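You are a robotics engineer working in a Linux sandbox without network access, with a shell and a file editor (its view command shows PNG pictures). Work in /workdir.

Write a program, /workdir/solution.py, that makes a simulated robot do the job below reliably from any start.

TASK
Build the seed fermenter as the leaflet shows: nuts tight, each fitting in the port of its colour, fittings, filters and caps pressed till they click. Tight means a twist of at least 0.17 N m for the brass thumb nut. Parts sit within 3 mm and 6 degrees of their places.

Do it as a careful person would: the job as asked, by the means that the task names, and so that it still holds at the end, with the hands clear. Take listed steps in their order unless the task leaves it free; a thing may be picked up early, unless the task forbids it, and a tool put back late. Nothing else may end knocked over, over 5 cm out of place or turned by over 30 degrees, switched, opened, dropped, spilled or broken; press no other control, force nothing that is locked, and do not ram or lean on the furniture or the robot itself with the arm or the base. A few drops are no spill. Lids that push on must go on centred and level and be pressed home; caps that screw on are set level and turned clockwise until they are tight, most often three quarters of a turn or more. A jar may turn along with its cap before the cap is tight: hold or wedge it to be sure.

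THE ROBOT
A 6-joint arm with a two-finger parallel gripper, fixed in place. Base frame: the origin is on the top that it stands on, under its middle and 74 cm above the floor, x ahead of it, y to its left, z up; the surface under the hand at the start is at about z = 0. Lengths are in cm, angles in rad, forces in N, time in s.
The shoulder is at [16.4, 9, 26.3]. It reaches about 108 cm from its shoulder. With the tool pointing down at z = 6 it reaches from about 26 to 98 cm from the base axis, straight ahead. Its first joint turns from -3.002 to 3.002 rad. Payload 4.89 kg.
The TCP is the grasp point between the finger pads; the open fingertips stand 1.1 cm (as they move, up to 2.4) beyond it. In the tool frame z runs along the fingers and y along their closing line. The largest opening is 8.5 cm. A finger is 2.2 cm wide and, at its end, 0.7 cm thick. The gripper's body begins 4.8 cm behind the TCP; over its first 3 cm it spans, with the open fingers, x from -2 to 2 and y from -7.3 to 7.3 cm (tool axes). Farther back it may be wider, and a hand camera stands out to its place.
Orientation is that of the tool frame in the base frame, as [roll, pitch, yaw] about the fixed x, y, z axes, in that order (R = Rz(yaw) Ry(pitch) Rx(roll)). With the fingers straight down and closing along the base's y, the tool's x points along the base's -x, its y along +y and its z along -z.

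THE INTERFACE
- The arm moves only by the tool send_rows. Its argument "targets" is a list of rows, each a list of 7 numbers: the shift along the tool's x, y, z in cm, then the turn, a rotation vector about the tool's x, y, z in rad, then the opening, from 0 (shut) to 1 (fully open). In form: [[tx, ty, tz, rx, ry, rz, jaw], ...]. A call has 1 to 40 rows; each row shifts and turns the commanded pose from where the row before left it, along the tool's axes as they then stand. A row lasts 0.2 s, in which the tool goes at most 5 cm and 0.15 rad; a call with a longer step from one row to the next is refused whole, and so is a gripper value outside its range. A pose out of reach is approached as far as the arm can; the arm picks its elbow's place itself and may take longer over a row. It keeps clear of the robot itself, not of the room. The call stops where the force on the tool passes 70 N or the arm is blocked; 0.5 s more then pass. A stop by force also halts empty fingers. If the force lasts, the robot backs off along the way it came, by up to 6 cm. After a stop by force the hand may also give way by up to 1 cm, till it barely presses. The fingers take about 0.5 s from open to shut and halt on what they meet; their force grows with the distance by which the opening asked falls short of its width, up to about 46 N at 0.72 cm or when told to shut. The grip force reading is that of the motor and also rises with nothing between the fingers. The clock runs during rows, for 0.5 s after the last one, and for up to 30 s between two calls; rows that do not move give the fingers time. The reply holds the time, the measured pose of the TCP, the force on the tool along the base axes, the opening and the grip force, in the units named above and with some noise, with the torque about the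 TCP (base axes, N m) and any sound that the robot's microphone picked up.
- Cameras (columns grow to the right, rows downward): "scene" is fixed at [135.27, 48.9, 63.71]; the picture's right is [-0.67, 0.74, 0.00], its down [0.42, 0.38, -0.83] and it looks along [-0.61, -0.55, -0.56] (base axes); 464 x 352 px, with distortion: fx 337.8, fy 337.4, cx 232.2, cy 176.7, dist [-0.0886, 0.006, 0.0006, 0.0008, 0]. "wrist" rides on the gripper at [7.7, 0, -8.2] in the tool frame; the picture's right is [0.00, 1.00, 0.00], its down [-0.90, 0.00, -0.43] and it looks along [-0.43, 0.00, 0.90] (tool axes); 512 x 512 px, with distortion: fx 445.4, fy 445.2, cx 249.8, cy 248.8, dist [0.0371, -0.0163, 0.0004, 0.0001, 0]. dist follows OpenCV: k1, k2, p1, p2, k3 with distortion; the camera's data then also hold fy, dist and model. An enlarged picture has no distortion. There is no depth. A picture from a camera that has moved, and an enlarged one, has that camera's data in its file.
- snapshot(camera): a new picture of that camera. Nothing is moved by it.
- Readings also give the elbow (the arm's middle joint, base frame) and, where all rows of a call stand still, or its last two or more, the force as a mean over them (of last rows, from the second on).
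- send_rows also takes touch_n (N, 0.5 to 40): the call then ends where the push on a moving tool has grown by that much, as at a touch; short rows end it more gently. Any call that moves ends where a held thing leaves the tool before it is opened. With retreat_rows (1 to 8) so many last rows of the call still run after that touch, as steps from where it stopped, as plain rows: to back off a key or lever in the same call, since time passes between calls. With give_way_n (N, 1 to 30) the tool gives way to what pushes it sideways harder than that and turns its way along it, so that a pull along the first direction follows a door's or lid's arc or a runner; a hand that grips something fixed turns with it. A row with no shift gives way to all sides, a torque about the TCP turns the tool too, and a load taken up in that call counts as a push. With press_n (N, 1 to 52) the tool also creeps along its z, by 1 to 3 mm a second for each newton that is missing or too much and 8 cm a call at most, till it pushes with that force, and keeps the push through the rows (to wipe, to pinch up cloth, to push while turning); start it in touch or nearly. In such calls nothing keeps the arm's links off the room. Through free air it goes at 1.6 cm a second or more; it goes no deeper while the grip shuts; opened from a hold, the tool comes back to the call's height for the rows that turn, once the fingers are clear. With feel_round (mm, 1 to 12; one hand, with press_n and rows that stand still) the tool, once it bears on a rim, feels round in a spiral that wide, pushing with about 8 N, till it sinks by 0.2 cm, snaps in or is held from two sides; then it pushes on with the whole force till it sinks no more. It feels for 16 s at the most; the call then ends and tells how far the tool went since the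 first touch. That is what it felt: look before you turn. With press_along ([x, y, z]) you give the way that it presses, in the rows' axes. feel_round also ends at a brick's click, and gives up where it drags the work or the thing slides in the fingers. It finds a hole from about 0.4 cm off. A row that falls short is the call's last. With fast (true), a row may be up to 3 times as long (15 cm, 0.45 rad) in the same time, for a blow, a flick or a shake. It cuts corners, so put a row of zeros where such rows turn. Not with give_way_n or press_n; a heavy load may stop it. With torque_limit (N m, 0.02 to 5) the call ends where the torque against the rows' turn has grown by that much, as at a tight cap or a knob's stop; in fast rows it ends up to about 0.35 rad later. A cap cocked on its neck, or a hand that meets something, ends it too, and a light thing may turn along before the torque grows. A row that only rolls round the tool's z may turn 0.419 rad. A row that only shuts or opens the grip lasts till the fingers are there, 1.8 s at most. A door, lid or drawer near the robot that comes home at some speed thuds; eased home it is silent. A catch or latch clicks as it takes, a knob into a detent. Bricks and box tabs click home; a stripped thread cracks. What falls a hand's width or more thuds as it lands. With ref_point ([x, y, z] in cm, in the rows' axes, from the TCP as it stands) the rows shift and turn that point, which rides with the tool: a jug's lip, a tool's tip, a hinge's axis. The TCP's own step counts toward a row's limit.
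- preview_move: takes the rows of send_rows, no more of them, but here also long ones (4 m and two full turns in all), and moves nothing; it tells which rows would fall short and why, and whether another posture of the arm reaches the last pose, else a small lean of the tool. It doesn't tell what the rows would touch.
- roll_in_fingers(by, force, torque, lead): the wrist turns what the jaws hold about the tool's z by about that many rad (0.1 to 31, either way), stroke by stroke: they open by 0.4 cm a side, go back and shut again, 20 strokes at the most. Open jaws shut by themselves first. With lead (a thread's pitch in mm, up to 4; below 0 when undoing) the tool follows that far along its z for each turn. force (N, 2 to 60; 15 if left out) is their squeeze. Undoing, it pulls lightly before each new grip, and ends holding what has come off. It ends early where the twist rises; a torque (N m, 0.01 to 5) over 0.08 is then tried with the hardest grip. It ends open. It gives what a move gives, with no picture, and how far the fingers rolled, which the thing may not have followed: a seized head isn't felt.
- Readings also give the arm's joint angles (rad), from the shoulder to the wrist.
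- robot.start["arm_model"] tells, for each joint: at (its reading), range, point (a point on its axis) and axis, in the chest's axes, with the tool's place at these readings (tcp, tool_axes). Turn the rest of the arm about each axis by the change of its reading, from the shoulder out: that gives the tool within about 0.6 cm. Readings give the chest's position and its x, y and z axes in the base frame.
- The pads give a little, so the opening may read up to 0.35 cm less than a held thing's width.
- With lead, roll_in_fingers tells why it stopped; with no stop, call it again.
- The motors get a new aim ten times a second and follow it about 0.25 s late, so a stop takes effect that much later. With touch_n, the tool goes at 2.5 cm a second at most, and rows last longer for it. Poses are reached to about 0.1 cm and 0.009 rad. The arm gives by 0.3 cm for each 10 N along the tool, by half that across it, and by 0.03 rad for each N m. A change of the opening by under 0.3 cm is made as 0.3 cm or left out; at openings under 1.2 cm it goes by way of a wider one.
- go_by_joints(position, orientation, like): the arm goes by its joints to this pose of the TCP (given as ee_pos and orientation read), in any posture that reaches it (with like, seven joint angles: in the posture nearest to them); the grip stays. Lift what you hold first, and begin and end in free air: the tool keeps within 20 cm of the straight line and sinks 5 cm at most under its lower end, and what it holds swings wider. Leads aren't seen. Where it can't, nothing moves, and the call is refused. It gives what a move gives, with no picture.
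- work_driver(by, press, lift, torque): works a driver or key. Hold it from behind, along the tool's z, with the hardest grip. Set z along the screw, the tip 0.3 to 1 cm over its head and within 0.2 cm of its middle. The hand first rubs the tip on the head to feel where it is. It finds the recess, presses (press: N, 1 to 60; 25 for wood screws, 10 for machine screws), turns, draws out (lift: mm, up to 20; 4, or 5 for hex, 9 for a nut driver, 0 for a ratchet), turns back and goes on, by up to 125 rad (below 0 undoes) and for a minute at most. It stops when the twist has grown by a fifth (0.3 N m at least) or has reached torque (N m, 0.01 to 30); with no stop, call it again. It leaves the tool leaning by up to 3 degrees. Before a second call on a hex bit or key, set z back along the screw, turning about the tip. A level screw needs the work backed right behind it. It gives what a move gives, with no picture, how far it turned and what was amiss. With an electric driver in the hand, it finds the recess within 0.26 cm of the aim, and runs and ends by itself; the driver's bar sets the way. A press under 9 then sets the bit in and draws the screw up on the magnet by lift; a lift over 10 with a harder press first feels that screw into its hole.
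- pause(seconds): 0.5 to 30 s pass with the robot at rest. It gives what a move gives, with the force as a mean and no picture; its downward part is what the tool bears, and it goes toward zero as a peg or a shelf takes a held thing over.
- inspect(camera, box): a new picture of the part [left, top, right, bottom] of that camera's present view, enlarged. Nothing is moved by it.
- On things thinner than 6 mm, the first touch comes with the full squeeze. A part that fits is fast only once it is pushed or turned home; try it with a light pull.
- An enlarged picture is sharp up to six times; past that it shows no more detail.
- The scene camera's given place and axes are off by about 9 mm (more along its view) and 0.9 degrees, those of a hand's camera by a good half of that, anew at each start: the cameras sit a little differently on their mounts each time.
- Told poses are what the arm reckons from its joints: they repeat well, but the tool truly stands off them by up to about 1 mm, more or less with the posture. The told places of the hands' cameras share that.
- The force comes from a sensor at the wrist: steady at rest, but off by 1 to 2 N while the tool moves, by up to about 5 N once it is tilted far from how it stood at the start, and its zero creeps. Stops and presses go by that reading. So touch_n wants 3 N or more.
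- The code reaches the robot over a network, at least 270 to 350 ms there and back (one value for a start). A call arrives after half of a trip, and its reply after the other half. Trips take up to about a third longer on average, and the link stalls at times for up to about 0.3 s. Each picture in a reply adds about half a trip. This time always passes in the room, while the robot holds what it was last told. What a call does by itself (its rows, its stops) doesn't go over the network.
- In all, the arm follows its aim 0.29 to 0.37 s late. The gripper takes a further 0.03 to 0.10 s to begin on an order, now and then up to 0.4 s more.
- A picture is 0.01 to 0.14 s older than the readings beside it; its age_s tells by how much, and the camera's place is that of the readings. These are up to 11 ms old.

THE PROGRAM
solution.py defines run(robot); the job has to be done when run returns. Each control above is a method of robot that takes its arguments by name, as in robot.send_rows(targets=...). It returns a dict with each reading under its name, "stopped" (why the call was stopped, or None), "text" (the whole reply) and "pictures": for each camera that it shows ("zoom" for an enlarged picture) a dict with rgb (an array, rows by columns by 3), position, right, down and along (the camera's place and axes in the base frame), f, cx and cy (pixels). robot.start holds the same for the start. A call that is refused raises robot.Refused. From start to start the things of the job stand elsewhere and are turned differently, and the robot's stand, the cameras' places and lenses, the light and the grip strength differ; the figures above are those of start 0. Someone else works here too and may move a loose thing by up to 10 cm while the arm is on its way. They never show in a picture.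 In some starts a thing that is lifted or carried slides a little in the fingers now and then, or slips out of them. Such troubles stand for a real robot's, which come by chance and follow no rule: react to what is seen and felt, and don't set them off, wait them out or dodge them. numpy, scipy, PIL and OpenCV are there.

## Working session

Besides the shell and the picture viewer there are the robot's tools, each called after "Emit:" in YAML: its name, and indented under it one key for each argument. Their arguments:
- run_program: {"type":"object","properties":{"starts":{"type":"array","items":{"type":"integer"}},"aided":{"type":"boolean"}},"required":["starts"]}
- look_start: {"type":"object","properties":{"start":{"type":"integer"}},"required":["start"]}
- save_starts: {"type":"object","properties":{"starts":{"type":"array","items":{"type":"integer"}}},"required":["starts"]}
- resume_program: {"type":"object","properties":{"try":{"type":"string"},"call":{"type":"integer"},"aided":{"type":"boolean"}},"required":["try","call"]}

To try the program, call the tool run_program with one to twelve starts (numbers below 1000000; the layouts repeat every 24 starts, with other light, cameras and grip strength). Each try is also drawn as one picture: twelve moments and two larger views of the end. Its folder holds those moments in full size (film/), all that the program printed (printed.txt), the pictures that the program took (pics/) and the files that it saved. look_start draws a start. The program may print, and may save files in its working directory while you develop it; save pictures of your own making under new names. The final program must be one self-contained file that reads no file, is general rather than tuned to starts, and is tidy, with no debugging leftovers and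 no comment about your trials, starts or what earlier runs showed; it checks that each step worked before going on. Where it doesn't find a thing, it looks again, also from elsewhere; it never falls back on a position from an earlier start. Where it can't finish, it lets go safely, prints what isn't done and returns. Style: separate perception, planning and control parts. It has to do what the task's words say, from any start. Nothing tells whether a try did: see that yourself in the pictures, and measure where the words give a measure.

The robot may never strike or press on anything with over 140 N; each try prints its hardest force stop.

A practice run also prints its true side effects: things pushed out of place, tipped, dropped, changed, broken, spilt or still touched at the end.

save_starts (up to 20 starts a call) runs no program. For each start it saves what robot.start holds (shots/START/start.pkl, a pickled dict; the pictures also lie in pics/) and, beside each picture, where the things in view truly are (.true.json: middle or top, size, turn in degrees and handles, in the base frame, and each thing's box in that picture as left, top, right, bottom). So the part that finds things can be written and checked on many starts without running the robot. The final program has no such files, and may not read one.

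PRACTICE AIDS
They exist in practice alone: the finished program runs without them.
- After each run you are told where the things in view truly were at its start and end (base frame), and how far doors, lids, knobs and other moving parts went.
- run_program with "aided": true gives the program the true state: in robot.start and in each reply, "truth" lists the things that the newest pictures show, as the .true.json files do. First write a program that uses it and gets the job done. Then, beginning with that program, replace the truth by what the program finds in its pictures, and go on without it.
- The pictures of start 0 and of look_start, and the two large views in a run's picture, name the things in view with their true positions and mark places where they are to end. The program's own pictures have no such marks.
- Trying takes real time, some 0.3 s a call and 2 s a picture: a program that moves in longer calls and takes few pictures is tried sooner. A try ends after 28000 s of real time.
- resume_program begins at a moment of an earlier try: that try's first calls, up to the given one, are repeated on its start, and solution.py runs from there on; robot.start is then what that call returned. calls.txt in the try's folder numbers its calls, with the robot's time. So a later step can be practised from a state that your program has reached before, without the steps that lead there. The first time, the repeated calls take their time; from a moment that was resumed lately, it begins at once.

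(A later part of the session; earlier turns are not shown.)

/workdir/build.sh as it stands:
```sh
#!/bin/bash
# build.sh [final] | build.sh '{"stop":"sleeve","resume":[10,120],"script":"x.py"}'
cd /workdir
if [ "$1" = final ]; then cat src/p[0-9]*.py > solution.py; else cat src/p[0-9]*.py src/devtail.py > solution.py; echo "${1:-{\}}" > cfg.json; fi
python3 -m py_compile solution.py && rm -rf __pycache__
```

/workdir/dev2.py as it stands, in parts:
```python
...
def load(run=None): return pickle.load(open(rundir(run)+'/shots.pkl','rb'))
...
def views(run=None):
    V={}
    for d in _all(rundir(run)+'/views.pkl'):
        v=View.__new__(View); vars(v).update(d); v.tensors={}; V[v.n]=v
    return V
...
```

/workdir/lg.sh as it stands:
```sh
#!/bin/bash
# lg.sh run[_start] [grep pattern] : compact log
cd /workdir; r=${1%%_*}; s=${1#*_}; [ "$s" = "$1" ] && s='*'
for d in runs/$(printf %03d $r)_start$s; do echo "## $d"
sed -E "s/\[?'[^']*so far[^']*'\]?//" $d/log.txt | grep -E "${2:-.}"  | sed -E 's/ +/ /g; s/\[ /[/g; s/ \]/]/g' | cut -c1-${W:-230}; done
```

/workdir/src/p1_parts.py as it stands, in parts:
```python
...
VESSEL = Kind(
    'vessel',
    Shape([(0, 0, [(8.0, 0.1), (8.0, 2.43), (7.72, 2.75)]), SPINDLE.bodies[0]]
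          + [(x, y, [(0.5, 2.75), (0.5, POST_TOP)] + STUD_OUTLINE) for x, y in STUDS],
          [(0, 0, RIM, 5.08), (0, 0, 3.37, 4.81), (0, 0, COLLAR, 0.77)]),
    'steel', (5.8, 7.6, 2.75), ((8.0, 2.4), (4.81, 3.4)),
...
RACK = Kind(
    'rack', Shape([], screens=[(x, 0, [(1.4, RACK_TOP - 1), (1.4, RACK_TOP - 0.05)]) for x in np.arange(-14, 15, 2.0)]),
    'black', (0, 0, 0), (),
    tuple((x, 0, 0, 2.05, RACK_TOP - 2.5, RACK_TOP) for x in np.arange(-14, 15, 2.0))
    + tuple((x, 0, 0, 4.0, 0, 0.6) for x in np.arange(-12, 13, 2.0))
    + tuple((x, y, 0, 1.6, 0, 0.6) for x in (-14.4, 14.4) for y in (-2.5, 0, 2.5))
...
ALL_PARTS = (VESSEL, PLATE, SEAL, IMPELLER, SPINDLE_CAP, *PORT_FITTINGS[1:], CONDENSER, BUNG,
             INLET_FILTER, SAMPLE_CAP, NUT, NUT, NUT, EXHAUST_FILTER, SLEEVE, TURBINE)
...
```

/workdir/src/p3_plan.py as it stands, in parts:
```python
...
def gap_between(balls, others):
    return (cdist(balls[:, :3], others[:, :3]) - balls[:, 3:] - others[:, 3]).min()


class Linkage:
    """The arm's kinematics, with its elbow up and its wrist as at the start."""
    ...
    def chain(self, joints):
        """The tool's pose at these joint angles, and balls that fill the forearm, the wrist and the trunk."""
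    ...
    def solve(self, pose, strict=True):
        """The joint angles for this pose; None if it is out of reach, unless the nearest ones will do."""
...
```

```bash
cd /workdir && ./build.sh '{"13":{"script":"x11.py"},"16":{"script":"x11.py"},"23":{"script":"x11.py"},"21":{"script":"x10.py"},"2":{"script":"x10.py"},"9":{"script":"x10.py"},"14":{"script":"x10.py"}}'
```

```text
(no output)
```

Emit:
run_program:
  starts: [127,13,16,23,21,2,9,14]
  aided: true

```text
start 127: the program ran to its end; ended at 1569 s after 813 calls; force stops 0; side effects: none; picture: runs/049_start127/film.png
truly, at the start (base frame, cm): fermenter vessel middle [69.3, -0.7, 7.5], turned 176.0 degrees; steel turbine middle [82.2, 10.3, 1.2], turned -180.0 degrees; white spacer sleeve middle [80.2, 15.0, 1.0], turned -148.0 degrees; teal impeller middle [97.0, 14.8, 1.2], turned -173.0 degrees; red seal ring middle [108.9, -0.8, 0.6], turned 160.0 degrees; beige head plate middle [92.5, -2.7, 1.7], turned 180.0 degrees; purple spindle cap middle [103.5, 16.6, 0.7], turned 166.0 degrees; brass thumb nut middle [55.8, -5.0, 0.9], turned 162.0 degrees; brass thumb nut middle [64.9, 11.9, 0.9], turned 178.0 degrees; brass thumb nut middle [57.4, 2.1, 0.9], turned 154.0 degrees; red acidity probe middle [36.6, -17.5, 7.1], turned 170.0 degrees; blue oxygen probe middle [53.9, -20.6, 7.1], turned 170.0 degrees; yellow temperature sensor middle [40.9, -18.3, 7.0], turned 170.0 degrees; green air sparger middle [32.2, -16.7, 7.5], turned 170.0 degrees; orange sample pipe middle [49.6, -19.8, 7.0], turned 170.0 degrees; black blanking bung middle [58.2, -21.4, 9.8], turned 170.0 degrees
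truly, at the end (base frame, cm): fermenter vessel middle [69.3, -0.7, 7.5], turned 176.0 degrees; steel turbine middle [69.3, -0.7, 5.2], turned 177.0 degrees; beige head plate middle [69.1, -1.7, 14.5], turned 176.0 degrees; brass thumb nut middle [68.8, -7.3, 14.8], turned 144.0 degrees; brass thumb nut middle [63.5, 2.5, 14.8], turned 103.0 degrees; brass thumb nut middle [75.4, 1.6, 14.8], turned 158.0 degrees; red acidity probe middle [70.7, -3.9, 11.9], turned -128.0 degrees; blue oxygen probe middle [67.2, -3.7, 11.9], turned 161.0 degrees; yellow temperature sensor middle [72.7, -1.0, 11.8], turned -154.0 degrees; green air sparger middle [65.7, -0.5, 12.3], turned -144.0 degrees; orange sample pipe middle [71.2, 2.1, 11.8], turned -159.0 degrees; black blanking bung middle [67.7, 2.4, 14.5], turned -165.0 degrees; green inlet filter middle [65.7, -0.5, 19.6], turned -176.0 degrees; orange sample cap middle [71.2, 2.1, 17.9], turned -149.0 degrees; finned condenser middle [69.2, -0.8, 18.2], turned -160.0 degrees; white exhaust filter middle [69.2, -0.8, 22.4], turned -163.0 degrees
The fermenter is built.

start 13: the program ran to its end; ended at 957 s after 450 calls; force stops 0; side effects: none; picture: runs/049_start13/film.png
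truly, at the start (base frame, cm): fermenter vessel middle [70.9, 0.5, 7.5], turned -169.0 degrees; steel turbine middle [84.9, 14.5, 1.2], turned -153.0 degrees; white spacer sleeve middle [88.3, 6.7, 1.0], turned -142.0 degrees; teal impeller middle [97.3, 9.2, 1.2], turned 143.0 degrees; red seal ring middle [110.7, -5.2, 0.6], turned 170.0 degrees; beige head plate middle [93.5, -5.4, 1.7], turned 166.0 degrees; purple spindle cap middle [98.6, 16.6, 0.7], turned -174.0 degrees; brass thumb nut middle [71.6, 16.0, 0.9], turned -159.0 degrees; brass thumb nut middle [55.5, -8.7, 0.9], turned 154.0 degrees; brass thumb nut middle [48.3, 14.0, 0.9], turned 174.0 degrees; red acidity probe middle [35.5, -20.1, 7.1], turned -172.0 degrees; blue oxygen probe middle [52.9, -17.5, 7.1], turned -172.0 degrees; green air sparger middle [31.2, -20.7, 7.5], turned -172.0 degrees; orange sample pipe middle [48.6, -18.1, 7.0], turned -172.0 degrees; black blanking bung middle [57.3, -16.8, 9.8], turned -172.0 degrees; green inlet filter middle [55.6, 12.4, 1.5], turned -166.0 degrees
truly, at the end (base frame, cm): fermenter vessel middle [70.9, 0.5, 7.5], turned -169.0 degrees; steel turbine middle [70.9, 0.6, 5.2], turned -169.0 degrees; teal impeller middle [70.6, 0.5, 9.6], turned -168.0 degrees; red seal ring middle [110.7, -5.2, 0.6], turned 170.0 degrees; beige head plate middle [93.5, -5.4, 1.7], turned 166.0 degrees; purple spindle cap middle [70.9, 0.5, 11.6], turned -94.0 degrees; brass thumb nut middle [71.6, 16.0, 0.9], turned -159.0 degrees; brass thumb nut middle [55.5, -8.7, 0.9], turned 154.0 degrees; brass thumb nut middle [48.3, 14.0, 0.9], turned 174.0 degrees; red acidity probe middle [35.5, -20.1, 7.1], turned -172.0 degrees; blue oxygen probe middle [52.9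, -17.5, 7.1], turned -172.0 degrees; green air sparger middle [31.2, -20.7, 7.5], turned -169.0 degrees; orange sample pipe middle [48.6, -18.1, 7.0], turned -172.0 degrees; black blanking bung middle [57.3, -16.8, 9.8], turned -172.0 degrees; green inlet filter middle [55.6, 12.4, 1.5], turned -166.0 degrees; finned condenser middle [44.2, -18.8, 11.2], turned -172.0 degrees

start 16: the program ran to its end; ended at 1103 s after 484 calls; force stops 0; side effects: none; picture: runs/049_start16/film.png
truly, at the start (base frame, cm): fermenter vessel middle [71.9, -7.2, 7.5], turned 161.0 degrees; steel turbine middle [83.1, 11.9, 1.2], turned -143.0 degrees; white spacer sleeve middle [92.3, 11.8, 1.0], turned 150.0 degrees; teal impeller middle [97.9, 5.6, 1.2], turned -156.0 degrees; red seal ring middle [109.2, -3.4, 0.6], turned 179.0 degrees; beige head plate middle [91.7, -9.1, 1.7], turned -174.0 degrees; purple spindle cap middle [97.1, 14.5, 0.7], turned 155.0 degrees; brass thumb nut middle [64.0, 10.5, 0.9], turned -149.0 degrees; brass thumb nut middle [52.6, 0.5, 0.9], turned 153.0 degrees; brass thumb nut middle [48.9, 5.3, 0.9], turned 170.0 degrees; red acidity probe middle [30.6, -12.5, 7.1], turned -165.0 degrees; blue oxygen probe middle [47.6, -8.0, 7.1], turned -165.0 degrees; yellow temperature sensor middle [34.9, -11.4, 7.0], turned -165.0 degrees; green air sparger middle [26.4, -13.7, 7.5], turned -165.0 degrees; orange sample pipe middle [43.4, -9.1, 7.0], turned -165.0 degrees; black blanking bung middle [51.9, -6.9, 9.8], turned -165.0 degrees
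truly, at the end (base frame, cm): fermenter vessel middle [71.9, -7.2, 7.5], turned 161.0 degrees; steel turbine middle [71.9, -7.2, 5.2], turned -140.0 degrees; white spacer sleeve middle [71.9, -7.2, 7.4], turned 132.0 degrees; teal impeller middle [71.7, -7.1, 9.6], turned 162.0 degrees; red seal ring middle [109.2, -3.4, 0.6], turned 179.0 degrees; beige head plate middle [91.7, -9.1, 1.7], turned -174.0 degrees; purple spindle cap middle [71.9, -7.2, 11.6], turned 66.0 degrees; brass thumb nut middle [64.0, 10.5, 0.9], turned -149.0 degrees; brass thumb nut middle [52.6, 0.5, 0.9], turned 153.0 degrees; brass thumb nut middle [48.9, 5.3, 0.9], turned 170.0 degrees; red acidity probe middle [30.6, -12.5, 7.1], turned -165.0 degrees; blue oxygen probe middle [47.6, -8.0, 7.1], turned -165.0 degrees; yellow temperature sensor middle [34.9, -11.4, 7.0], turned -165.0 degrees; green air sparger middle [26.4, -13.7, 7.5], turned -167.0 degrees; orange sample pipe middle [43.4, -9.1, 7.0], turned -165.0 degrees; black blanking bung middle [51.9, -6.9, 9.8], turned -165.0 degrees

start 23: the program ran to its end; ended at 988 s after 451 calls; force stops 0; side effects: none; picture: runs/049_start23/film.png
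truly, at the start (base frame, cm): fermenter vessel middle [71.1, -8.1, 7.5], turned -170.0 degrees; steel turbine middle [76.2, 6.3, 1.2], turned 164.0 degrees; white spacer sleeve middle [83.4, 12.9, 1.0], turned 179.0 degrees; teal impeller middle [94.6, 5.8, 1.2], turned -166.0 degrees; red seal ring middle [107.6, -9.3, 0.6], turned 170.0 degrees; beige head plate middle [91.1, -10.3, 1.7], turned 169.0 degrees; purple spindle cap middle [103.8, 15.2, 0.7], turned -171.0 degrees; brass thumb nut middle [57.8, 5.3, 0.9], turned -165.0 degrees; brass thumb nut middle [47.9, -2.1, 0.9], turned 178.0 degrees; brass thumb nut middle [52.8, 2.5, 0.9], turned -164.0 degrees; blue oxygen probe middle [51.0, -16.1, 7.1], turned 166.0 degrees; yellow temperature sensor middle [38.2, -12.9, 7.0], turned 166.0 degrees; green air sparger middle [29.7, -10.7, 7.5], turned 166.0 degrees; orange sample pipe middle [46.8, -15.0, 7.0], turned 166.0 degrees; black blanking bung middle [55.3, -17.2, 9.8], turned 166.0 degrees; green inlet filter middle [65.9, 5.9, 1.5], turned 149.0 degrees
truly, at the end (base frame, cm): fermenter vessel middle [71.1, -8.1, 7.5], turned -170.0 degrees; steel turbine middle [71.1, -8.1, 5.2], turned 130.0 degrees; teal impeller middle [70.8, -8.2, 9.6], turned -169.0 degrees; red seal ring middle [107.6, -9.3, 0.6], turned 170.0 degrees; beige head plate middle [91.1, -10.3, 1.7], turned 169.0 degrees; purple spindle cap middle [71.1, -8.1, 11.6], turned 90.0 degrees; brass thumb nut middle [57.8, 5.3, 0.9], turned -165.0 degrees; brass thumb nut middle [47.9, -2.1, 0.9], turned 178.0 degrees; brass thumb nut middle [52.8, 2.5, 0.9], turned -164.0 degrees; red acidity probe middle [34.0, -11.7, 7.1], turned 166.0 degrees; yellow temperature sensor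 middle [38.3, -12.8, 7.0], turned 166.0 degrees; green air sparger middle [29.8, -10.5, 7.5], turned 161.0 degrees; green inlet filter middle [65.9, 5.9, 1.5], turned 149.0 degrees; finned condenser middle [42.5, -13.9, 11.2], turned 166.0 degrees; white exhaust filter middle [40.9, -2.6, 1.5], turned 142.0 degrees; probe holder middle [42.5, -13.9, 4.6], turned 166.0 degrees

start 21: the program ran to its end; ended at 245 s after 140 calls; force stops 0; side effects: none; picture: runs/049_start21/film.png
truly, at the start (base frame, cm): fermenter vessel middle [72.3, -3.1, 7.5], turned 171.0 degrees; steel turbine middle [72.4, 13.9, 1.2], turned 147.0 degrees; white spacer sleeve middle [82.4, 15.7, 1.0], turned -176.0 degrees; teal impeller middle [98.1, 11.7, 1.2], turned -154.0 degrees; red seal ring middle [110.5, -5.2, 0.6], turned -170.0 degrees; beige head plate middle [94.4, -1.4, 1.7], turned -174.0 degrees; purple spindle cap middle [107.2, 11.0, 0.7], turned -172.0 degrees; brass thumb nut middle [64.9, 9.5, 0.9], turned -141.0 degrees; brass thumb nut middle [64.3, 16.4, 0.9], turned -166.0 degrees; brass thumb nut middle [54.0, 4.2, 0.9], turned -171.0 degrees; red acidity probe middle [31.9, -7.9, 7.1], turned -173.0 degrees; blue oxygen probe middle [49.4, -5.7, 7.1], turned -173.0 degrees; yellow temperature sensor middle [36.3, -7.3, 7.0], turned -173.0 degrees; green air sparger middle [27.5, -8.4, 7.5], turned -173.0 degrees; orange sample pipe middle [45.0, -6.3, 7.0], turned -173.0 degrees; black blanking bung middle [53.7, -5.2, 9.8], turned -173.0 degrees
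truly, at the end (base frame, cm): fermenter vessel middle [72.3, -3.1, 7.5], turned 171.0 degrees; steel turbine middle [72.4, 13.9, 1.2], turned 147.0 degrees; white spacer sleeve middle [82.4, 15.7, 1.0], turned -176.0 degrees; teal impeller middle [98.1, 11.7, 1.2], turned -154.0 degrees; red seal ring middle [110.5, -5.2, 0.6], turned -170.0 degrees; beige head plate middle [94.4, -1.4, 1.7], turned -174.0 degrees; purple spindle cap middle [107.2, 11.0, 0.7], turned -172.0 degrees; brass thumb nut middle [77.5, -12.4, 0.9], turned -76.0 degrees; brass thumb nut middle [81.1, 1.9, 0.9], turned -5.0 degrees; brass thumb nut middle [64.0, -8.3, 0.9], turned -75.0 degrees; red acidity probe middle [31.9, -7.9, 7.1], turned -173.0 degrees; blue oxygen probe middle [49.4, -5.7, 7.1], turned -173.0 degrees; yellow temperature sensor middle [36.3, -7.3, 7.0], turned -173.0 degrees; green air sparger middle [27.5, -8.4, 7.5], turned -173.0 degrees; orange sample pipe middle [45.0, -6.3, 7.0], turned -173.0 degrees; black blanking bung middle [53.7, -5.2, 9.8], turned -173.0 degrees
EXC

start 2: the program ran to its end; ended at 251 s after 137 calls; force stops 0; side effects: none; picture: runs/049_start2/film.png
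truly, at the start (base frame, cm): fermenter vessel middle [71.3, -0.2, 7.5], turned 165.0 degrees; steel turbine middle [73.1, 13.9, 1.2], turned 143.0 degrees; white spacer sleeve middle [92.0, 2.3, 1.0], turned 171.0 degrees; teal impeller middle [97.0, 4.4, 1.2], turned -164.0 degrees; red seal ring middle [109.4, -2.3, 0.6], turned 147.0 degrees; beige head plate middle [91.7, -9.2, 1.7], turned 168.0 degrees; purple spindle cap middle [101.1, 15.5, 0.7], turned 155.0 degrees; brass thumb nut middle [56.9, 2.9, 0.9], turned -155.0 degrees; brass thumb nut middle [52.1, -0.5, 0.9], turned 172.0 degrees; red acidity probe middle [39.4, -23.8, 7.1], turned -160.0 degrees; blue oxygen probe middle [56.0, -17.7, 7.1], turned -160.0 degrees; yellow temperature sensor middle [43.6, -22.3, 7.0], turned -160.0 degrees; green air sparger middle [35.3, -25.3, 7.5], turned -160.0 degrees; orange sample pipe middle [51.8, -19.3, 7.0], turned -160.0 degrees; black blanking bung middle [60.1, -16.2, 9.8], turned -160.0 degrees; green inlet filter middle [62.0, 13.9, 1.5], turned -156.0 degrees
truly, at the end (base frame, cm): fermenter vessel middle [71.3, -0.2, 7.5], turned 165.0 degrees; steel turbine middle [73.1, 13.9, 1.2], turned 143.0 degrees; white spacer sleeve middle [92.0, 2.3, 1.0], turned 171.0 degrees; teal impeller middle [97.0, 4.4, 1.2], turned -164.0 degrees; red seal ring middle [109.4, -2.3, 0.6], turned 147.0 degrees; beige head plate middle [91.7, -9.2, 1.7], turned 168.0 degrees; purple spindle cap middle [101.1, 15.5, 0.7], turned 155.0 degrees; brass thumb nut middle [56.9, 2.9, 0.9], turned -155.0 degrees; brass thumb nut middle [69.1, 9.4, 0.9], turned -128.0 degrees; brass thumb nut middle [57.9, -4.2, 0.9], turned -150.0 degrees; blue oxygen probe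 middle [56.0, -17.7, 7.1], turned -160.0 degrees; orange sample pipe middle [51.8, -19.3, 7.0], turned -160.0 degrees; black blanking bung middle [60.1, -16.2, 9.8], turned -160.0 degrees; green inlet filter middle [60.8, -1.5, 1.5], turned -111.0 degrees; orange sample cap middle [76.0, -9.1, 0.9], turned -97.0 degrees; finned condenser middle [47.7, -20.8, 11.2], turned -160.0 degrees
EXC

start 9: the program ran to its end; ended at 303 s after 148 calls; force stops 0; side effects: none; picture: runs/049_start9/film.png
truly, at the start (base frame, cm): fermenter vessel middle [70.6, 0.0, 7.5], turned -173.0 degrees; steel turbine middle [77.3, 16.2, 1.2], turned 176.0 degrees; white spacer sleeve middle [84.0, 14.7, 1.0], turned -161.0 degrees; teal impeller middle [99.9, 12.2, 1.2], turned -155.0 degrees; red seal ring middle [109.9, -0.1, 0.6], turned -166.0 degrees; beige head plate middle [91.0, -5.3, 1.7], turned -167.0 degrees; purple spindle cap middle [106.3, 9.3, 0.7], turned -178.0 degrees; brass thumb nut middle [68.4, 14.4, 0.9], turned 150.0 degrees; brass thumb nut middle [51.2, 1.4, 0.9], turned -179.0 degrees; brass thumb nut middle [55.9, 1.3, 0.9], turned 153.0 degrees; red acidity probe middle [33.2, -8.7, 7.1], turned 161.0 degrees; blue oxygen probe middle [49.9, -14.3, 7.1], turned 161.0 degrees; yellow temperature sensor middle [37.4, -10.1, 7.0], turned 161.0 degrees; green air sparger middle [29.1, -7.3, 7.5], turned 161.0 degrees; orange sample pipe middle [45.7, -12.9, 7.0], turned 161.0 degrees; black blanking bung middle [54.1, -15.7, 9.8], turned 161.0 degrees
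truly, at the end (base frame, cm): fermenter vessel middle [70.6, 0.0, 7.5], turned -173.0 degrees; steel turbine middle [77.3, 16.2, 1.2], turned 176.0 degrees; white spacer sleeve middle [84.0, 14.7, 1.0], turned -161.0 degrees; teal impeller middle [99.9, 12.2, 1.2], turned -155.0 degrees; red seal ring middle [109.9, -0.1, 0.6], turned -166.0 degrees; beige head plate middle [91.0, -5.3, 1.7], turned -167.0 degrees; purple spindle cap middle [106.3, 9.3, 0.7], turned -178.0 degrees; brass thumb nut middle [80.4, 1.9, 0.9], turned -39.0 degrees; brass thumb nut middle [69.5, 10.3, 0.9], turned -152.0 degrees; blue oxygen probe middle [49.9, -14.3, 7.1], turned 161.0 degrees; orange sample pipe middle [45.7, -12.9, 7.0], turned 161.0 degrees; black blanking bung middle [54.1, -15.7, 9.8], turned 161.0 degrees; orange sample cap middle [61.4, 16.8, 0.9], turned 150.0 degrees; white exhaust filter middle [71.3, -10.5, 1.5], turned -116.0 degrees; probe holder middle [41.6, -11.5, 4.6], turned 161.0 degrees
EXC

start 14: the program ran to its end; ended at 253 s after 146 calls; force stops 0; side effects: none; picture: runs/049_start14/film.png
truly, at the start (base frame, cm): fermenter vessel middle [69.5, -0.8, 7.5], turned -175.0 degrees; steel turbine middle [94.0, -0.3, 1.2], turned 156.0 degrees; white spacer sleeve middle [87.2, 2.1, 1.0], turned -147.0 degrees; teal impeller middle [99.6, 9.8, 1.2], turned -171.0 degrees; red seal ring middle [107.7, -2.2, 0.6], turned 170.0 degrees; beige head plate middle [90.2, -15.4, 1.7], turned -171.0 degrees; purple spindle cap middle [109.1, 13.1, 0.7], turned 166.0 degrees; brass thumb nut middle [67.5, 14.9, 0.9], turned 154.0 degrees; brass thumb nut middle [53.3, 5.0, 0.9], turned -161.0 degrees; brass thumb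 nut middle [52.8, 14.9, 0.9], turned -161.0 degrees; red acidity probe middle [31.8, -11.7, 7.1], turned -169.0 degrees; blue oxygen probe middle [49.0, -8.2, 7.1], turned -169.0 degrees; yellow temperature sensor middle [36.1, -10.9, 7.0], turned -169.0 degrees; green air sparger middle [27.5, -12.6, 7.5], turned -169.0 degrees; orange sample pipe middle [44.7, -9.1, 7.0], turned -169.0 degrees; black blanking bung middle [53.4, -7.4, 9.8], turned -169.0 degrees
truly, at the end (base frame, cm): fermenter vessel middle [69.5, -0.8, 7.5], turned -175.0 degrees; steel turbine middle [94.0, -0.3, 1.2], turned 156.0 degrees; white spacer sleeve middle [87.2, 2.1, 1.0], turned -147.0 degrees; teal impeller middle [99.6, 9.8, 1.2], turned -171.0 degrees; red seal ring middle [107.7, -2.2, 0.6], turned 170.0 degrees; beige head plate middle [90.2, -15.4, 1.7], turned -171.0 degrees; purple spindle cap middle [109.1, 13.1, 0.7], turned 166.0 degrees; brass thumb nut middle [78.0, 4.6, 0.9], turned -176.0 degrees; brass thumb nut middle [53.3, 5.0, 0.9], turned -161.0 degrees; brass thumb nut middle [76.7, -7.1, 0.9], turned -86.0 degrees; red acidity probe middle [31.8, -11.7, 7.1], turned -169.0 degrees; blue oxygen probe middle [49.0, -8.2, 7.1], turned -169.0 degrees; yellow temperature sensor middle [36.1, -10.9, 7.0], turned -169.0 degrees; green air sparger middle [27.5, -12.6, 7.5], turned -169.0 degrees; orange sample pipe middle [44.7, -9.1, 7.0], turned -169.0 degrees; black blanking bung middle [53.4, -7.4, 9.8], turned -169.0 degrees
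EXC
```

```bash
cd /workdir && ./lg.sh 49 'MATCH|TOUCH|PUSHED|RAKE|DRAG|DONE|FAILED|STAGED|TROUBLE' | cut -c1-150 | grep -v "TOUCH" | head -90; tail -14 runs/049_start21/log.txt | cut -c1-200
```

```text
## runs/049_start127
[20|14] MATCH [0.119 0.099 0.] [-0.427 -0.016 0.966]
[189|338] !! TROUBLE the head plate is not where it was
## runs/049_start13
[20|13] MATCH [0.122 0.027 0.002] [-0.007 -0.017 0.04]
[181|297] PUSHED impeller [109.7 8. 1.2] goal [118.772 8. 0.]
[231|377] PUSHED spindle cap [119.2 14.2 0.7] goal [118.972 14. 0.]
[263|440] DONE turbine
[285|478] DONE sleeve
[315|686] DONE impeller
[325|712] DRAG spindle cap None 0s
[325|714] RAKE spindle cap [119.4 14.3 0.7] (array([121.3, 14.3, 1.3]), array([0.766, -0. , -0.643]), array([-4., 0., 0.]))
[337|745] RAKE spindle cap [119.4 14.3 0.7] (array([121.2, 15. , 1.3]), array([0.72 , 0.262, -0.643]), array([-3.759, -1.368, 0.]))
[360|810] DRAG spindle cap None 0s
[360|810] RAKE spindle cap [116.7 13.3 0.7] (array([119.2, 13.3, 0.7]), array([0.656, -0. , -0.755]), array([-4., 0., 0.]))
[372|833] RAKE spindle cap [116.7 13.3 0.7] (array([119.2, 13.3, 0.7]), array([0.656, -0. , -0.755]), array([-4., 0., 0.]))
[393|885] DRAG spindle cap None 0s
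[393|886] RAKE spindle cap [113.5 13.4 0.7] (array([115.7, 13.4, 0.6]), array([0.574, -0. , -0.819]), array([-4., 0., 0.]))
[405|911] RAKE spindle cap [113.5 13.4 0.7] (array([115.6, 14.2, 0.6]), array([0.539, 0.196, -0.819]), array([-3.759, -1.368, 0.]))
[450|1011] DONE spindle cap
## runs/049_start14
[20|12] MATCH [0.024 0.085 0.003] [0.003 -0.012 0.036]
[104|166] STAGED thumb nut [78.028 4.844 0.012] far 10.0
[118|191] STAGED sample cap [64.753 8.187 -0.002] far 9.9
[132|220] STAGED exhaust filter [60.068 -4.754 0.022] far 10.4
[146|253] STAGED thumb nut [76.833 -6.905 0.036] far 9.7
## runs/049_start16
[20|13] MATCH [0.088 -0.101 0.001] [-0.001 0.002 0.047]
[179|312] PUSHED impeller [111.6 5.6 1.2] goal [119.159 5.458 0.]
[229|397] PUSHED spindle cap [119.6 13.3 0.7] goal [119.639 13.785 0.]
[257|472] DONE turbine
[277|505] DONE sleeve
[308|725] DONE impeller
[318|751] DRAG spindle cap None 0s
[318|753] RAKE spindle cap [119.6 13.1 0.6] (array([122. , 13.2, 1.]), array([0.799, -0. , -0.602]), array([-4., 0., 0.]))
[331|784] RAKE spindle cap [119.6 13.1 0.6] (array([122. , 13.2, 1.]), array([0.799, -0. , -0.602]), array([-4., 0., 0.]))
[356|850] DRAG spindle cap None 0s
[356|851] RAKE spindle cap [116.6 12.7 0.6] (array([119. , 12.8, 0.6]), array([0.656, -0. , -0.755]), array([-4., 0., 0.]))
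[368|878] RAKE spindle cap [116.6 12.7 0.6] (array([119. , 12.8, 0.6]), array([0.656, -0. , -0.755]), array([-4., 0., 0.]))
[389|936] DRAG spindle cap None 0s
[389|937] RAKE spindle cap [114.5 13.9 0.6] (array([116.6, 13.9, 0.6]), array([0.574, -0. , -0.819]), array([-4., 0., 0.]))
[401|963] RAKE spindle cap [114.5 13.9 0.6] (array([116.5, 14.6, 0.6]), array([0.539, 0.196, -0.819]), array([-3.759, -1.368, 0.]))
[422|1025] DRAG spindle cap None 1s
[422|1026] RAKE spindle cap [111.4 12.4 0.6] (array([113.4, 12.4, 0.6]), array([0.485, -0. , -0.875]), array([-4., 0., 0.]))
[434|1054] RAKE spindle cap [111.4 12.4 0.6] (array([113.4, 12.4, 0.6]), array([0.485, -0. , -0.875]), array([-4., 0., 0.]))
[484|1165] DONE spindle cap
## runs/049_start2
[20|14] MATCH [-0.1 0.039 0.001] [-0.004 -0.012 0.042]
[95|146] STAGED sample cap [75.926 -9.099 0.116] far 10.1
[109|171] STAGED exhaust filter [78.762 7.31 -0.032] far 10.6
[123|199] STAGED thumb nut [69.005 9.382 -0.014] far 9.8
[137|223] STAGED inlet filter [60.751 -1.392 -0.071] far 10.5
## runs/049_start21
[20|13] MATCH [-0.007 0.135 0.001] [0.245 -0.013 0.158]
[98|142] STAGED exhaust filter [70.039 7.411 0.037] far 10.6
[112|168] STAGED thumb nut [64.044 -8.179 0.041] far 9.7
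[126|197] STAGED thumb nut [77.495 -12.191 0.036] far 10.6
[140|235] STAGED thumb nut [81.133 2.039 0.091] far 10.2
## runs/049_start23
[20|12] MATCH [-0.079 -0.097 0.001] [-0.011 -0.012 0.053]
[178|290] PUSHED impeller [112. 6.2 1.2] goal [119.281 5.791 0.]
[223|367] PUSHED spindle cap [118.6 14.2 0.7] goal [118.602 14. 0.]
[255|441] DONE turbine
[275|474] DONE sleeve
[308|693] DONE impeller
[318|721] DRAG spindle cap None 0s
[318|722] RAKE spindle cap [118.5 14.1 0.6] (array([121.3, 14.1, 0.7]), array([0.766, -0. , -0.643]), array([-4., 0., 0.]))
[331|752] RAKE spindle cap [118.5 14.1 0.6] (array([121.3, 14.1, 0.7]), array([0.766, -0. , -0.643]), array([-4., 0., 0.]))
[356|817] DRAG spindle cap None 0s
[356|817] RAKE spindle cap [115.2 14. 0.6] (array([117.5, 14. , 0.6]), array([0.616, -0. , -0.788]), array([-4., 0., 0.]))
[368|845] RAKE spindle cap [115.2 14. 0.6] (array([117.4, 14.8, 0.6]), array([0.579, 0.211, -0.788]), array([-3.759, -1.368, 0.]))
[389|904] DRAG spindle cap None 0s
[389|905] RAKE spindle cap [112.2 12.5 0.6] (array([114.2, 12.5, 0.6]), array([0.485, -0. , -0.875]), array([-4., 0., 0.]))
[401|930] RAKE spindle cap [112.2 12.5 0.6] (array([114.1, 13.2, 0.6]), array([0.498, 0.181, -0.848]), array([-3.759, -1.368, 0.]))
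[451|1040] DONE spindle cap
## runs/049_start9
[20|14] MATCH [0.121 0.005 0.] [-0.002 -0.02 0.059]
[90|156] !! TROUBLE the hand was stopped in what seemed free air: stopped in row 3: the arm was blocked (forearm on something outside); the commanded 
[120|249] STAGED exhaust filter [71.447 -10.537 0.019] far 10.5
[134|291] STAGED thumb nut [80.486 1.875 0.035] far 9.9
[148|319] STAGED thumb nut [69.613 10.195 -0.018] far 10.3
[134|215]     send_rows 6 [-0.65  0.   -2.41] {'touch_n': 12} -> z 5.60 F [0.5, 0.0, -0.2] T [-0.02, 0.07, -0.01] o 2.37 g 58.7  
[135|217]     in hand thumb nut q 0.69>0.69 d [-0.02 -0.01  0.02 -0.01 -0.3   0.  ]
[137|230]     send_rows 4 [ 0.6  -0.03  2.07] {'touch_n': 12} -> z 4.03 F [-0.9, -0.2, -0.2] T [0.04, -0.11, 0.02] o 2.37 g 58.5  
[138|232]     send_rows 7 [0.32 0.05 1.3 ] {'touch_n': 4} -> z 3.19 F [-0.3, -0.1, 0.2] T [0.02, -0.1, 0.05] o 2.37 g 58.5 stopped in row 7: the force on the tool changed by as much as was aske 
[140|235] STAGED thumb nut [81.133  2.039  0.091] far 10.2
[140|235] Traceback (most recent call last):
  File "solution.py", line 2443, in run
    job = Builder(robot); exec(open('/workdir/' + CFG['script']).read(), {**globals(), 'job': job, 'robot': robot})
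  File "<string>", line 33, in <module>
  File "<string>", line 25, in main
KeyError: 'step'

[140|235] TRUTH [('fermenter vessel', [72.3, -3.1, 7.5]), ('steel turbine', [72.4, 13.9, 1.2]), ('white spacer sleeve', [82.4, 15.7, 1.0]), ('teal impeller', [98.1, 11.7, 1.2]), ('red seal ring', [110
[140|235] END real 235s
```

```bash
cd /workdir && grep -n -B12 -A8 "forearm on" runs/049_start9/log.txt | grep -v identify | cut -c1-260 | head -50; grep -l "forearm on\|blocked" runs/*/log.txt | tr '\n' ' '
```

```text
56-[82|141]     fit thumb nut [82] q 0.85 d [-0.023 -0.029 -0.025  0.     0.     0.   ] at [51.311  1.33  -0.059  0.     0.     0.   ]
57-[83|143]     send_rows 4 [-1.85 -0.05  2.65] {'touch_n': 12} -> z 4.82 F [-0.1, 0.5, 1.1] T [-0.17, 0.08, -0.05] o 3.65 g 0.0  
58-[84|144]     send_rows 5 [-0.99  0.05  1.46] {'touch_n': 6} -> z 3.07 F [0.0, 0.4, 0.9] T [-0.15, 0.08, -0.04] o 3.65 g 0.0  
59-[85|144]     fit thumb nut [85] q 0.79 d [-0.016  0.011  0.022  0.     0.     0.   ] at [51.296  1.342 -0.037  0.     0.     0.   ]
60-[85|144]     fit thumb nut [82, 85] q 0.78 d [ 0.008 -0.006 -0.032  0.     0.     0.   ] at [51.303  1.335 -0.069  0.     0.     0.   ]
61-[87|148]     send_rows 6 [ 1.38  0.   -2.08] {'touch_n': 12} -> z 5.57 F [0.1, -0.1, -0.3] T [-0.06, 0.04, -0.02] o 2.32 g 36.4  
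62-[88|149]     in hand thumb nut q 0.87>0.87 d [ 0.01 -0.02 -0.01  0.   -0.18  0.  ]
63:[90|156]     send_rows 4 [-1.13  0.    1.69] {'touch_n': 12} -> z 6.38 F [-0.6, 0.0, -0.4] T [-0.06, -0.05, -0.04] o 2.32 g 36.8 stopped in row 3: the arm was blocked (forearm on something outside);  ['the forearm leant on something, up to 74 N']
64:[90|156] !! TROUBLE the hand was stopped in what seemed free air: stopped in row 3: the arm was blocked (forearm on something outside); the commanded pose is now the measured one
65-[91|158]     send_rows 3 [ 1.68  0.01 -2.48] {} -> z 9.32 F [-0.2, -0.1, 0.0] T [-0.05, 0.02, -0.05] o 2.32 g 36.8  
66-[92|160]     send_rows 6 [-8.95 -3.6  -1.67] {} -> z 6.14 F [0.2, 0.1, 0.7] T [-0.12, 0.09, -0.03] o 2.32 g 37.0  
67-[93|161]     in hand thumb nut q 0.85>0.85 d [-0.   -0.    0.   -0.    0.03 -0.  ]
68-[94|164]     send_rows 4 [-1.14 -0.02  1.75] {'touch_n': 12} -> z 4.03 F [-0.1, 0.1, -0.2] T [-0.08, 0.02, -0.02] o 2.32 g 36.5  
69-[95|166]     send_rows 7 [-0.76  0.09  1.13] {'touch_n': 4} -> z 3.09 F [-0.5, 0.2, 1.1] T [-0.16, 0.05, -0.06] o 2.32 g 36.7 stopped in row 7: the force on the tool changed by as much as was aske 
70-[96|167]     send_rows 2 [0. 0. 0.] {} -> z 3.09 F [0.03, 0.35, 0.83] T [-0.17, 0.06, -0.06] o 3.25 g 0.0  
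71-[97|168]     send_rows 4 [ 2.81  0.   -4.14] {} -> z 8.09 F [0.0, 0.3, 0.2] T [-0.09, 0.02, -0.06] o 3.25 g 0.0  
72-[98|168]     send_rows 2 [0. 0. 0.] {} -> z 8.06 F [-0.01, 0.32, 0.12] T [-0.08, -0.01, -0.07] o 8.51 g 0.0  
runs/035_start1/log.txt runs/049_start9/log.txt 
```

View /workdir/runs/049_start9/film.png

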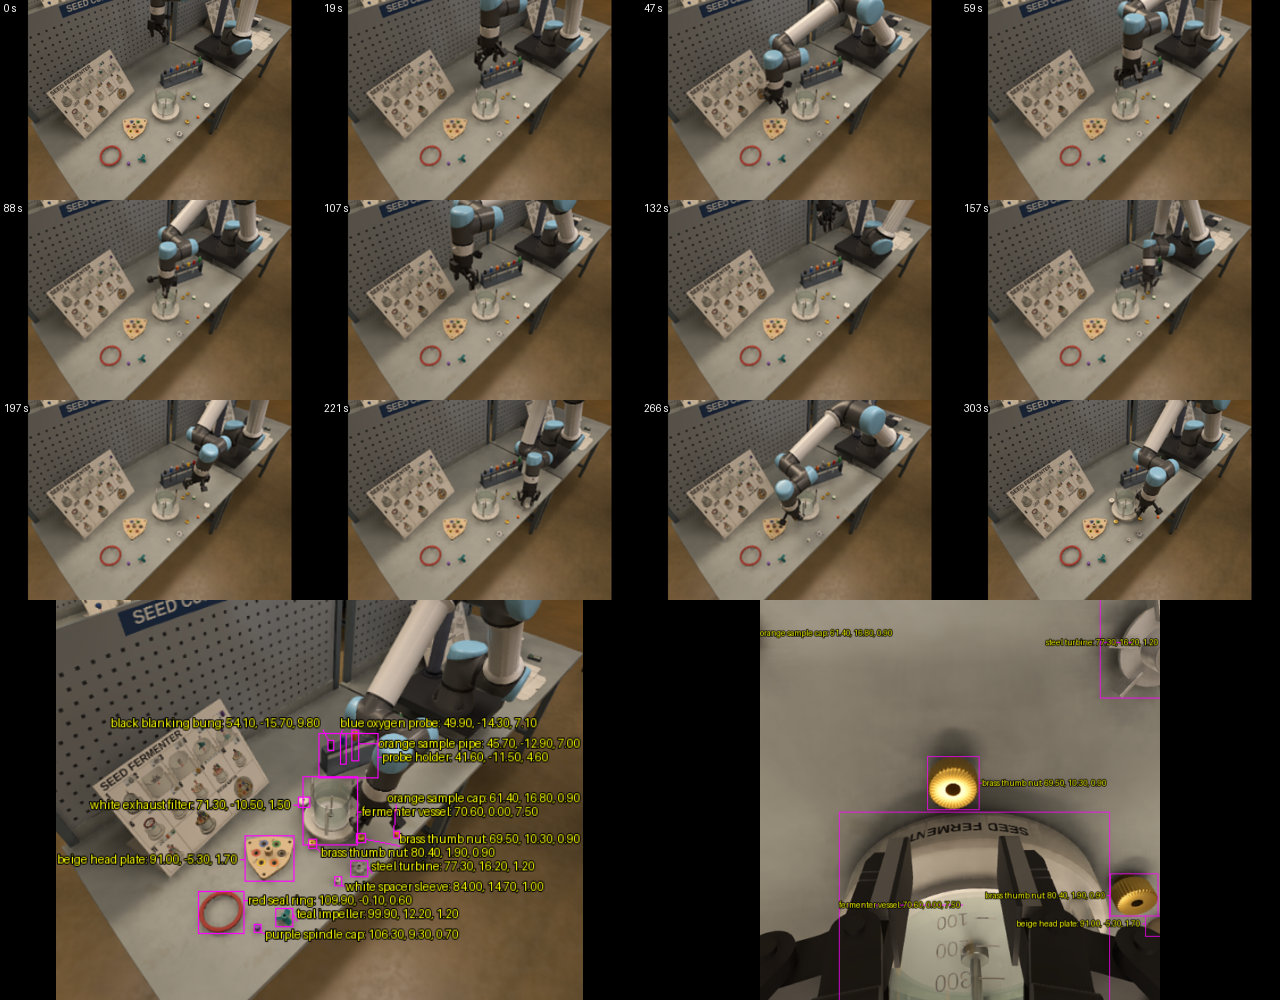

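```bash
cd /workdir && grep -B2 -A1 "forearm on\|blocked" runs/035_start1/log.txt | cut -c1-300; cat > solution.py <<'E'
import pickle, cv2
def run(robot):
    r = robot.send_rows(targets=[[0,0,0,0,0,0,0]]*2)
    pickle.dump({k:v for k,v in r.items() if k!='pictures'}, open('r.pkl','wb'))
    print(r['ee_pos'], r['orientation'], r['joint angles'])
    p = robot.inspect(camera='scene', box=[230,40,370,180])['pictures']['zoom']
    cv2.imwrite('z.png', p['rgb'][...,::-1])
E
```

```text
[456|6181]     in hand thumb nut q 0.85>0.85 d [-0.01  0.    0.   -0.   -0.03 -0.  ]
[457|6183]     send_rows 4 [-1.69 -0.01  1.03] {'touch_n': 12} -> z 3.54 F [-1.4, -0.6, 0.4] T [0.04, -0.01, 0.16] o 2.35 g 42.3  
[458|6186]     send_rows 8 [-1.29 -0.02  0.67] {'touch_n': 4} -> z 4.51 F [-1.5, -0.8, -0.7] T [-0.06, -0.1, 0.18] o 2.35 g 42.8 stopped in row 8: the arm was blocked (forearm on something outside);  ['the forearm leant on something, up to 82 N']
[459|6187]     send_rows 2 [0. 0. 0.] {} -> z 4.53 F [-1.41, -0.99, -0.15] T [-0.04, -0.06, 0.16] o 3.25 g 0.0  
--
[548|6460]     in hand thumb nut q 0.61>0.61 d [0.01 0.02 0.02 0.   0.32 0.  ]
[549|6463]     send_rows 4 [-1.75  0.    1.02] {'touch_n': 12} -> z 3.48 F [-1.6, -0.2, 0.2] T [0.0, -0.03, 0.16] o 2.33 g 42.6  ['the forearm leant on something, up to 10 N']
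[550|6465]     send_rows 8 [-1.31  0.04  0.73] {'touch_n': 4} -> z 3.83 F [-1.8, 0.0, -0.1] T [-0.07, -0.06, 0.15] o 2.33 g 42.8 stopped in row 8: the arm was blocked (forearm on something outside);  ['the forearm leant on something, up to 81 N']
[551|6467]     send_rows 2 [0. 0. 0.] {} -> z 3.80 F [-1.84, -0.4, 0.13] T [-0.02, -0.07, 0.22] o 3.2 g 0.0  ['the forearm leant on something, up to 34 N']
--
[600|6672]     in hand thumb nut q 0.66>0.66 d [-0.01 -0.    0.01 -0.   -0.15 -0.01]
[601|6675]     send_rows 4 [-1.72 -0.05  0.91] {'touch_n': 12} -> z 3.76 F [-1.2, 0.0, -0.2] T [-0.06, -0.04, 0.1] o 2.35 g 42.8  ['the forearm leant on something, up to 24 N']
[602|6677]     send_rows 10 [-1.65  0.06  0.89] {'touch_n': 4} -> z 3.97 F [-1.1, -0.2, 0.1] T [-0.02, -0.02, 0.09] o 2.35 g 42.4 stopped in row 8: the arm was blocked (forearm on something outside);  ['the forearm leant on something, up to 83 N']
[603|6679]     send_rows 2 [0. 0. 0.] {} -> z 3.95 F [-1.06, -0.19, 0.33] T [-0.01, -0.02, 0.12] o 3.25 g 0.1  ['the forearm leant on something, up to 35 N']
```

Emit:
resume_program:
  try: "049_start9"
  call: 90

```text
start 9: the program ran to its end; ended at 153 s after 2 calls; force stops 0; side effects: ws nut1 is still touched; picture: runs/050_start9/film.png
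truly, at the start (base frame, cm): fermenter vessel middle [70.6, 0.0, 7.5], turned -173.0 degrees; steel turbine middle [77.3, 16.2, 1.2], turned 176.0 degrees; white spacer sleeve middle [84.0, 14.7, 1.0], turned -161.0 degrees; teal impeller middle [99.9, 12.2, 1.2], turned -155.0 degrees; red seal ring middle [109.9, -0.1, 0.6], turned -166.0 degrees; beige head plate middle [91.0, -5.3, 1.7], turned -167.0 degrees; purple spindle cap middle [106.3, 9.3, 0.7], turned -178.0 degrees; brass thumb nut middle [68.4, 14.4, 0.9], turned 150.0 degrees; brass thumb nut middle [51.2, 1.4, 0.9], turned -179.0 degrees; brass thumb nut middle [55.9, 1.3, 0.9], turned 153.0 degrees; red acidity probe middle [33.2, -8.7, 7.1], turned 161.0 degrees; blue oxygen probe middle [49.9, -14.3, 7.1], turned 161.0 degrees; yellow temperature sensor middle [37.4, -10.1, 7.0], turned 161.0 degrees; green air sparger middle [29.1, -7.3, 7.5], turned 161.0 degrees; orange sample pipe middle [45.7, -12.9, 7.0], turned 161.0 degrees; black blanking bung middle [54.1, -15.7, 9.8], turned 161.0 degrees
truly, at the end (base frame, cm): fermenter vessel middle [70.6, 0.0, 7.5], turned -173.0 degrees; steel turbine middle [77.3, 16.2, 1.2], turned 176.0 degrees; white spacer sleeve middle [84.0, 14.7, 1.0], turned -161.0 degrees; teal impeller middle [99.9, 12.2, 1.2], turned -155.0 degrees; red seal ring middle [109.9, -0.1, 0.6], turned -166.0 degrees; beige head plate middle [91.0, -5.3, 1.7], turned -167.0 degrees; purple spindle cap middle [106.3, 9.3, 0.7], turned -178.0 degrees; brass thumb nut middle [68.4, 14.4, 0.9], turned 150.0 degrees; brass thumb nut middle [61.1, 0.6, 4.1], turned 140.0 degrees; brass thumb nut middle [55.9, 1.3, 0.9], turned 153.0 degrees; blue oxygen probe middle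 [49.9, -14.3, 7.1], turned 161.0 degrees; green air sparger middle [29.1, -7.3, 7.5], turned 161.0 degrees; orange sample pipe middle [45.7, -12.9, 7.0], turned 161.0 degrees; black blanking bung middle [54.1, -15.7, 9.8], turned 161.0 degrees; green inlet filter middle [51.3, 6.2, 1.5], turned -169.0 degrees; orange sample cap middle [61.4, 16.8, 0.9], turned 150.0 degrees
[60.33, 0.56, 6.38] [3.14, -0.595, 0.082] [-0.347, 0.651, 0.0, 2.382, 3.585, 1.337, 2.78]
```

```bash
cd /workdir && ./build.sh '{}'; cat > q_.py <<'E'
from dev2 import *
s=pickle.load(open('shots/9/start.pkl','rb')); L=Linkage(s)
r=pickle.load(open('runs/050_start9/r.pkl','rb')); j=np.delete(r['joint angles'],2)
pose,fore,wrist,trunk=L.chain(j)
print(pose[:3,3], r['elbow']); print(fore[[0,19]]); print(wrist[[0,6,7,12]])
th={t['name']:t for f in ('scene','wrist') for t in json.load(open(f'shots/9/pics/000_{f}.true.json'))['things']}
for n,t in th.items():
    if 'centre' in t and t['centre'][2]>4 and t['centre'][0]<60:
        top=np.r_[t['centre'][:2],t['foot_top_z'][1]]
        print(n,top,'fore gap %.2f'%gap_between(fore,np.r_[top,0][None]),'wrist gap %.2f'%gap_between(wrist,np.r_[top,0][None]), (top-fore[19,:3]).round(1))
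print(s['arm_model'])
E
OMP_NUM_THREADS=1 python3 q_.py
```

```text
[60.295  0.576  6.337] [30.51, -8.1, 60.09]
[[ 30.219  -8.758  60.108   4.6  ]
 [ 34.214 -10.203  21.139   4.6  ]]
[[ 33.534 -12.084  21.139   4.8  ]
 [ 38.772   2.398  21.139   4.8  ]
 [ 37.17    2.977  20.09    4.8  ]
 [ 46.779  -0.498  26.383   4.8  ]]
red acidity probe [33.2 -8.7 13.1] fore gap 3.64 wrist gap 3.39 [-1.   1.5 -8. ]
blue oxygen probe [ 49.9 -14.3  13.1] fore gap 13.50 wrist gap 13.26 [15.7 -4.1 -8. ]
yellow temperature sensor [ 37.4 -10.1  12.7] fore gap 4.42 wrist gap 4.16 [ 3.2  0.1 -8.4]
green air sparger [29.1 -7.3 14.2] fore gap 4.50 wrist gap 4.25 [-5.1  2.9 -6.9]
orange sample pipe [ 45.7 -12.9  13.2] fore gap 9.62 wrist gap 9.38 [11.5 -2.7 -7.9]
black blanking bung [ 54.1 -15.7  11.6] fore gap 18.13 wrist gap 17.63 [19.9 -5.5 -9.5]
{'at': [-0.74316, 0.08762, 0.0, 1.85668, 1.94447, 1.57062, -0.74299], 'range': [[-2.96706, 2.96706], [-1.65806, 1.95477], [0.0, 0.0], [0.03491, 2.86234], [-1.15192, 4.76475], [-2.96706, 2.96706], [-3.05433, 3.05433]], 'point': [[6.0, 0.0, 0.0], [15.34, 10.16, 0.0], [15.34, 10.16, 0.0], [9.21, -2.0, 42.34], [36.09, -26.7, 28.04], [44.68, -17.34, 28.04], [52.05, -24.11, 18.04]], 'axis': [[0.0, 0.0, 1.0], [0.6766, 0.7364, 0.0], [0.0, 0.0, 0.0], [0.6766, 0.7364, 0.0], [-0.6766, -0.7364, 0.0], [-0.7364, 0.6766, -0.0002], [0.0003, 0.0, -1.0]], 'slides': [False, False, False, False, False, False, False], 'tcp': [52.05, -24.11, 3.84], 'tool_axes': [[-1.0, 0.0001, -0.0003], [0.0001, 1.0, 0.0], [0.0003, 0.0, -1.0]]}
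```

View /workdir/runs/050_start9/z.png

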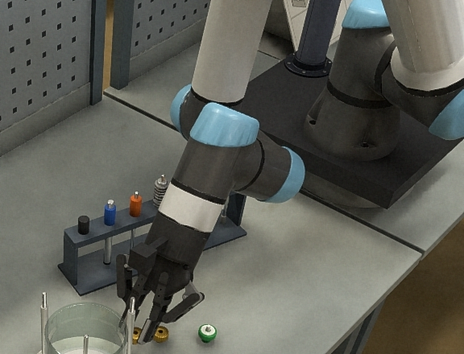

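```bash
cd /workdir && grep -h "leant" runs/*/log.txt | wc -l; grep -l "leant" runs/*/log.txt; grep -h "leant" runs/*/log.txt | sed -E 's/.*(the [a-z ]+ leant[^]]*)\].*/\1/' | sort | uniq -c | sort -rn | head -20; cat > q_.py <<'E'
from dev2 import *
V=views((35,1)); s=pickle.load(open('shots/1/start.pkl','rb')); L=Linkage(s)
for n,z in ((456,3.54),(456,4.5),(548,3.48),(548,3.8),(600,3.76),(600,3.95)):
    T=V[n].tool.copy(); T[2,3]=z; j=L.solve(T,strict=False); pose,fore,wrist,trunk=L.chain(j)
    print(n,T[:3,3],'tilt %.0f'%np.degrees(np.arccos(-T[2,2])),'elbow',fore[0,:3].round(1),'wrist',fore[19,:3].round(1),'fore pitch %.0f'%np.degrees(j[1]+j[2]))
st=pickle.load(open(sorted(glob.glob('runs/035_start1/ck*'))[3],'rb'))
print([ (k.name,t['pose'][:3,3].round(1)) for k,t in zip((*ALL_PARTS,RACK),st['things']) if k.rest or k in(RACK,VESSEL)])
E
OMP_NUM_THREADS=1 python3 q_.py
```

```text
23
runs/028_start3/log.txt
runs/035_start1/log.txt
runs/040_start12/log.txt
runs/042_start16/log.txt
runs/049_start16/log.txt
runs/049_start9/log.txt
      3 the forearm leant on something, up to 24 N'
      2 the forearm leant on something, up to 7 N'
      2 the forearm leant on something, up to 5 N'
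      2 the forearm leant on something, up to 14 N'
      2 the forearm leant on something, up to 12 N'
      2 the forearm leant on something, up to 10 N'
      1 the forearm leant on something, up to 83 N'
      1 the forearm leant on something, up to 82 N'
      1 the forearm leant on something, up to 81 N'
      1 the forearm leant on something, up to 74 N'
      1 the forearm leant on something, up to 4 N'
      1 the forearm leant on something, up to 36 N'
      1 the forearm leant on something, up to 35 N'
      1 the forearm leant on something, up to 34 N'
      1 the forearm leant on something, up to 28 N'
      1 the forearm leant on something, up to 11 N'
456 [83.225  1.387  3.54 ] tilt 60 elbow [44.9  3.5 43. ] wrist [66.   5.5 10. ] fore pitch 147
456 [83.225  1.387  4.5  ] tilt 60 elbow [44.6  3.5 43.7] wrist [66.   5.5 10.9] fore pitch 147
548 [83.253  1.302  3.48 ] tilt 61 elbow [45.1  3.5 42.6] wrist [65.8  5.4  9.3] fore pitch 148
548 [83.253  1.302  3.8  ] tilt 61 elbow [45.   3.5 42.8] wrist [65.8  5.4  9.6] fore pitch 148
600 [83.383  1.155  3.76 ] tilt 61 elbow [45.   3.5 42.7] wrist [66.1  5.4  9.7] fore pitch 147
600 [83.383  1.155  3.95 ] tilt 61 elbow [45.   3.5 42.8] wrist [66.1  5.4  9.9] fore pitch 147
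[('vessel', array([71. , -7.5, -0. ])), ('acidity probe', array([ 34.6, -19.3,   9.1])), ('oxygen probe', array([ 52.3, -19.4,   9.1])), ('temperature sensor', array([ 39.1, -19.3,   9.1])), ('air sparger', array([ 30.3, -19.3,   9.1])), ('sample pipe', array([ 47.9, -19.3,   9.1])), ('condenser', array([ 43.5, -19.3,   9.1])), ('blanking bung', array([ 56.7, -19.4,   9.1])), ('rack', array([ 43.5, -19.3,  -0.1]))]
```

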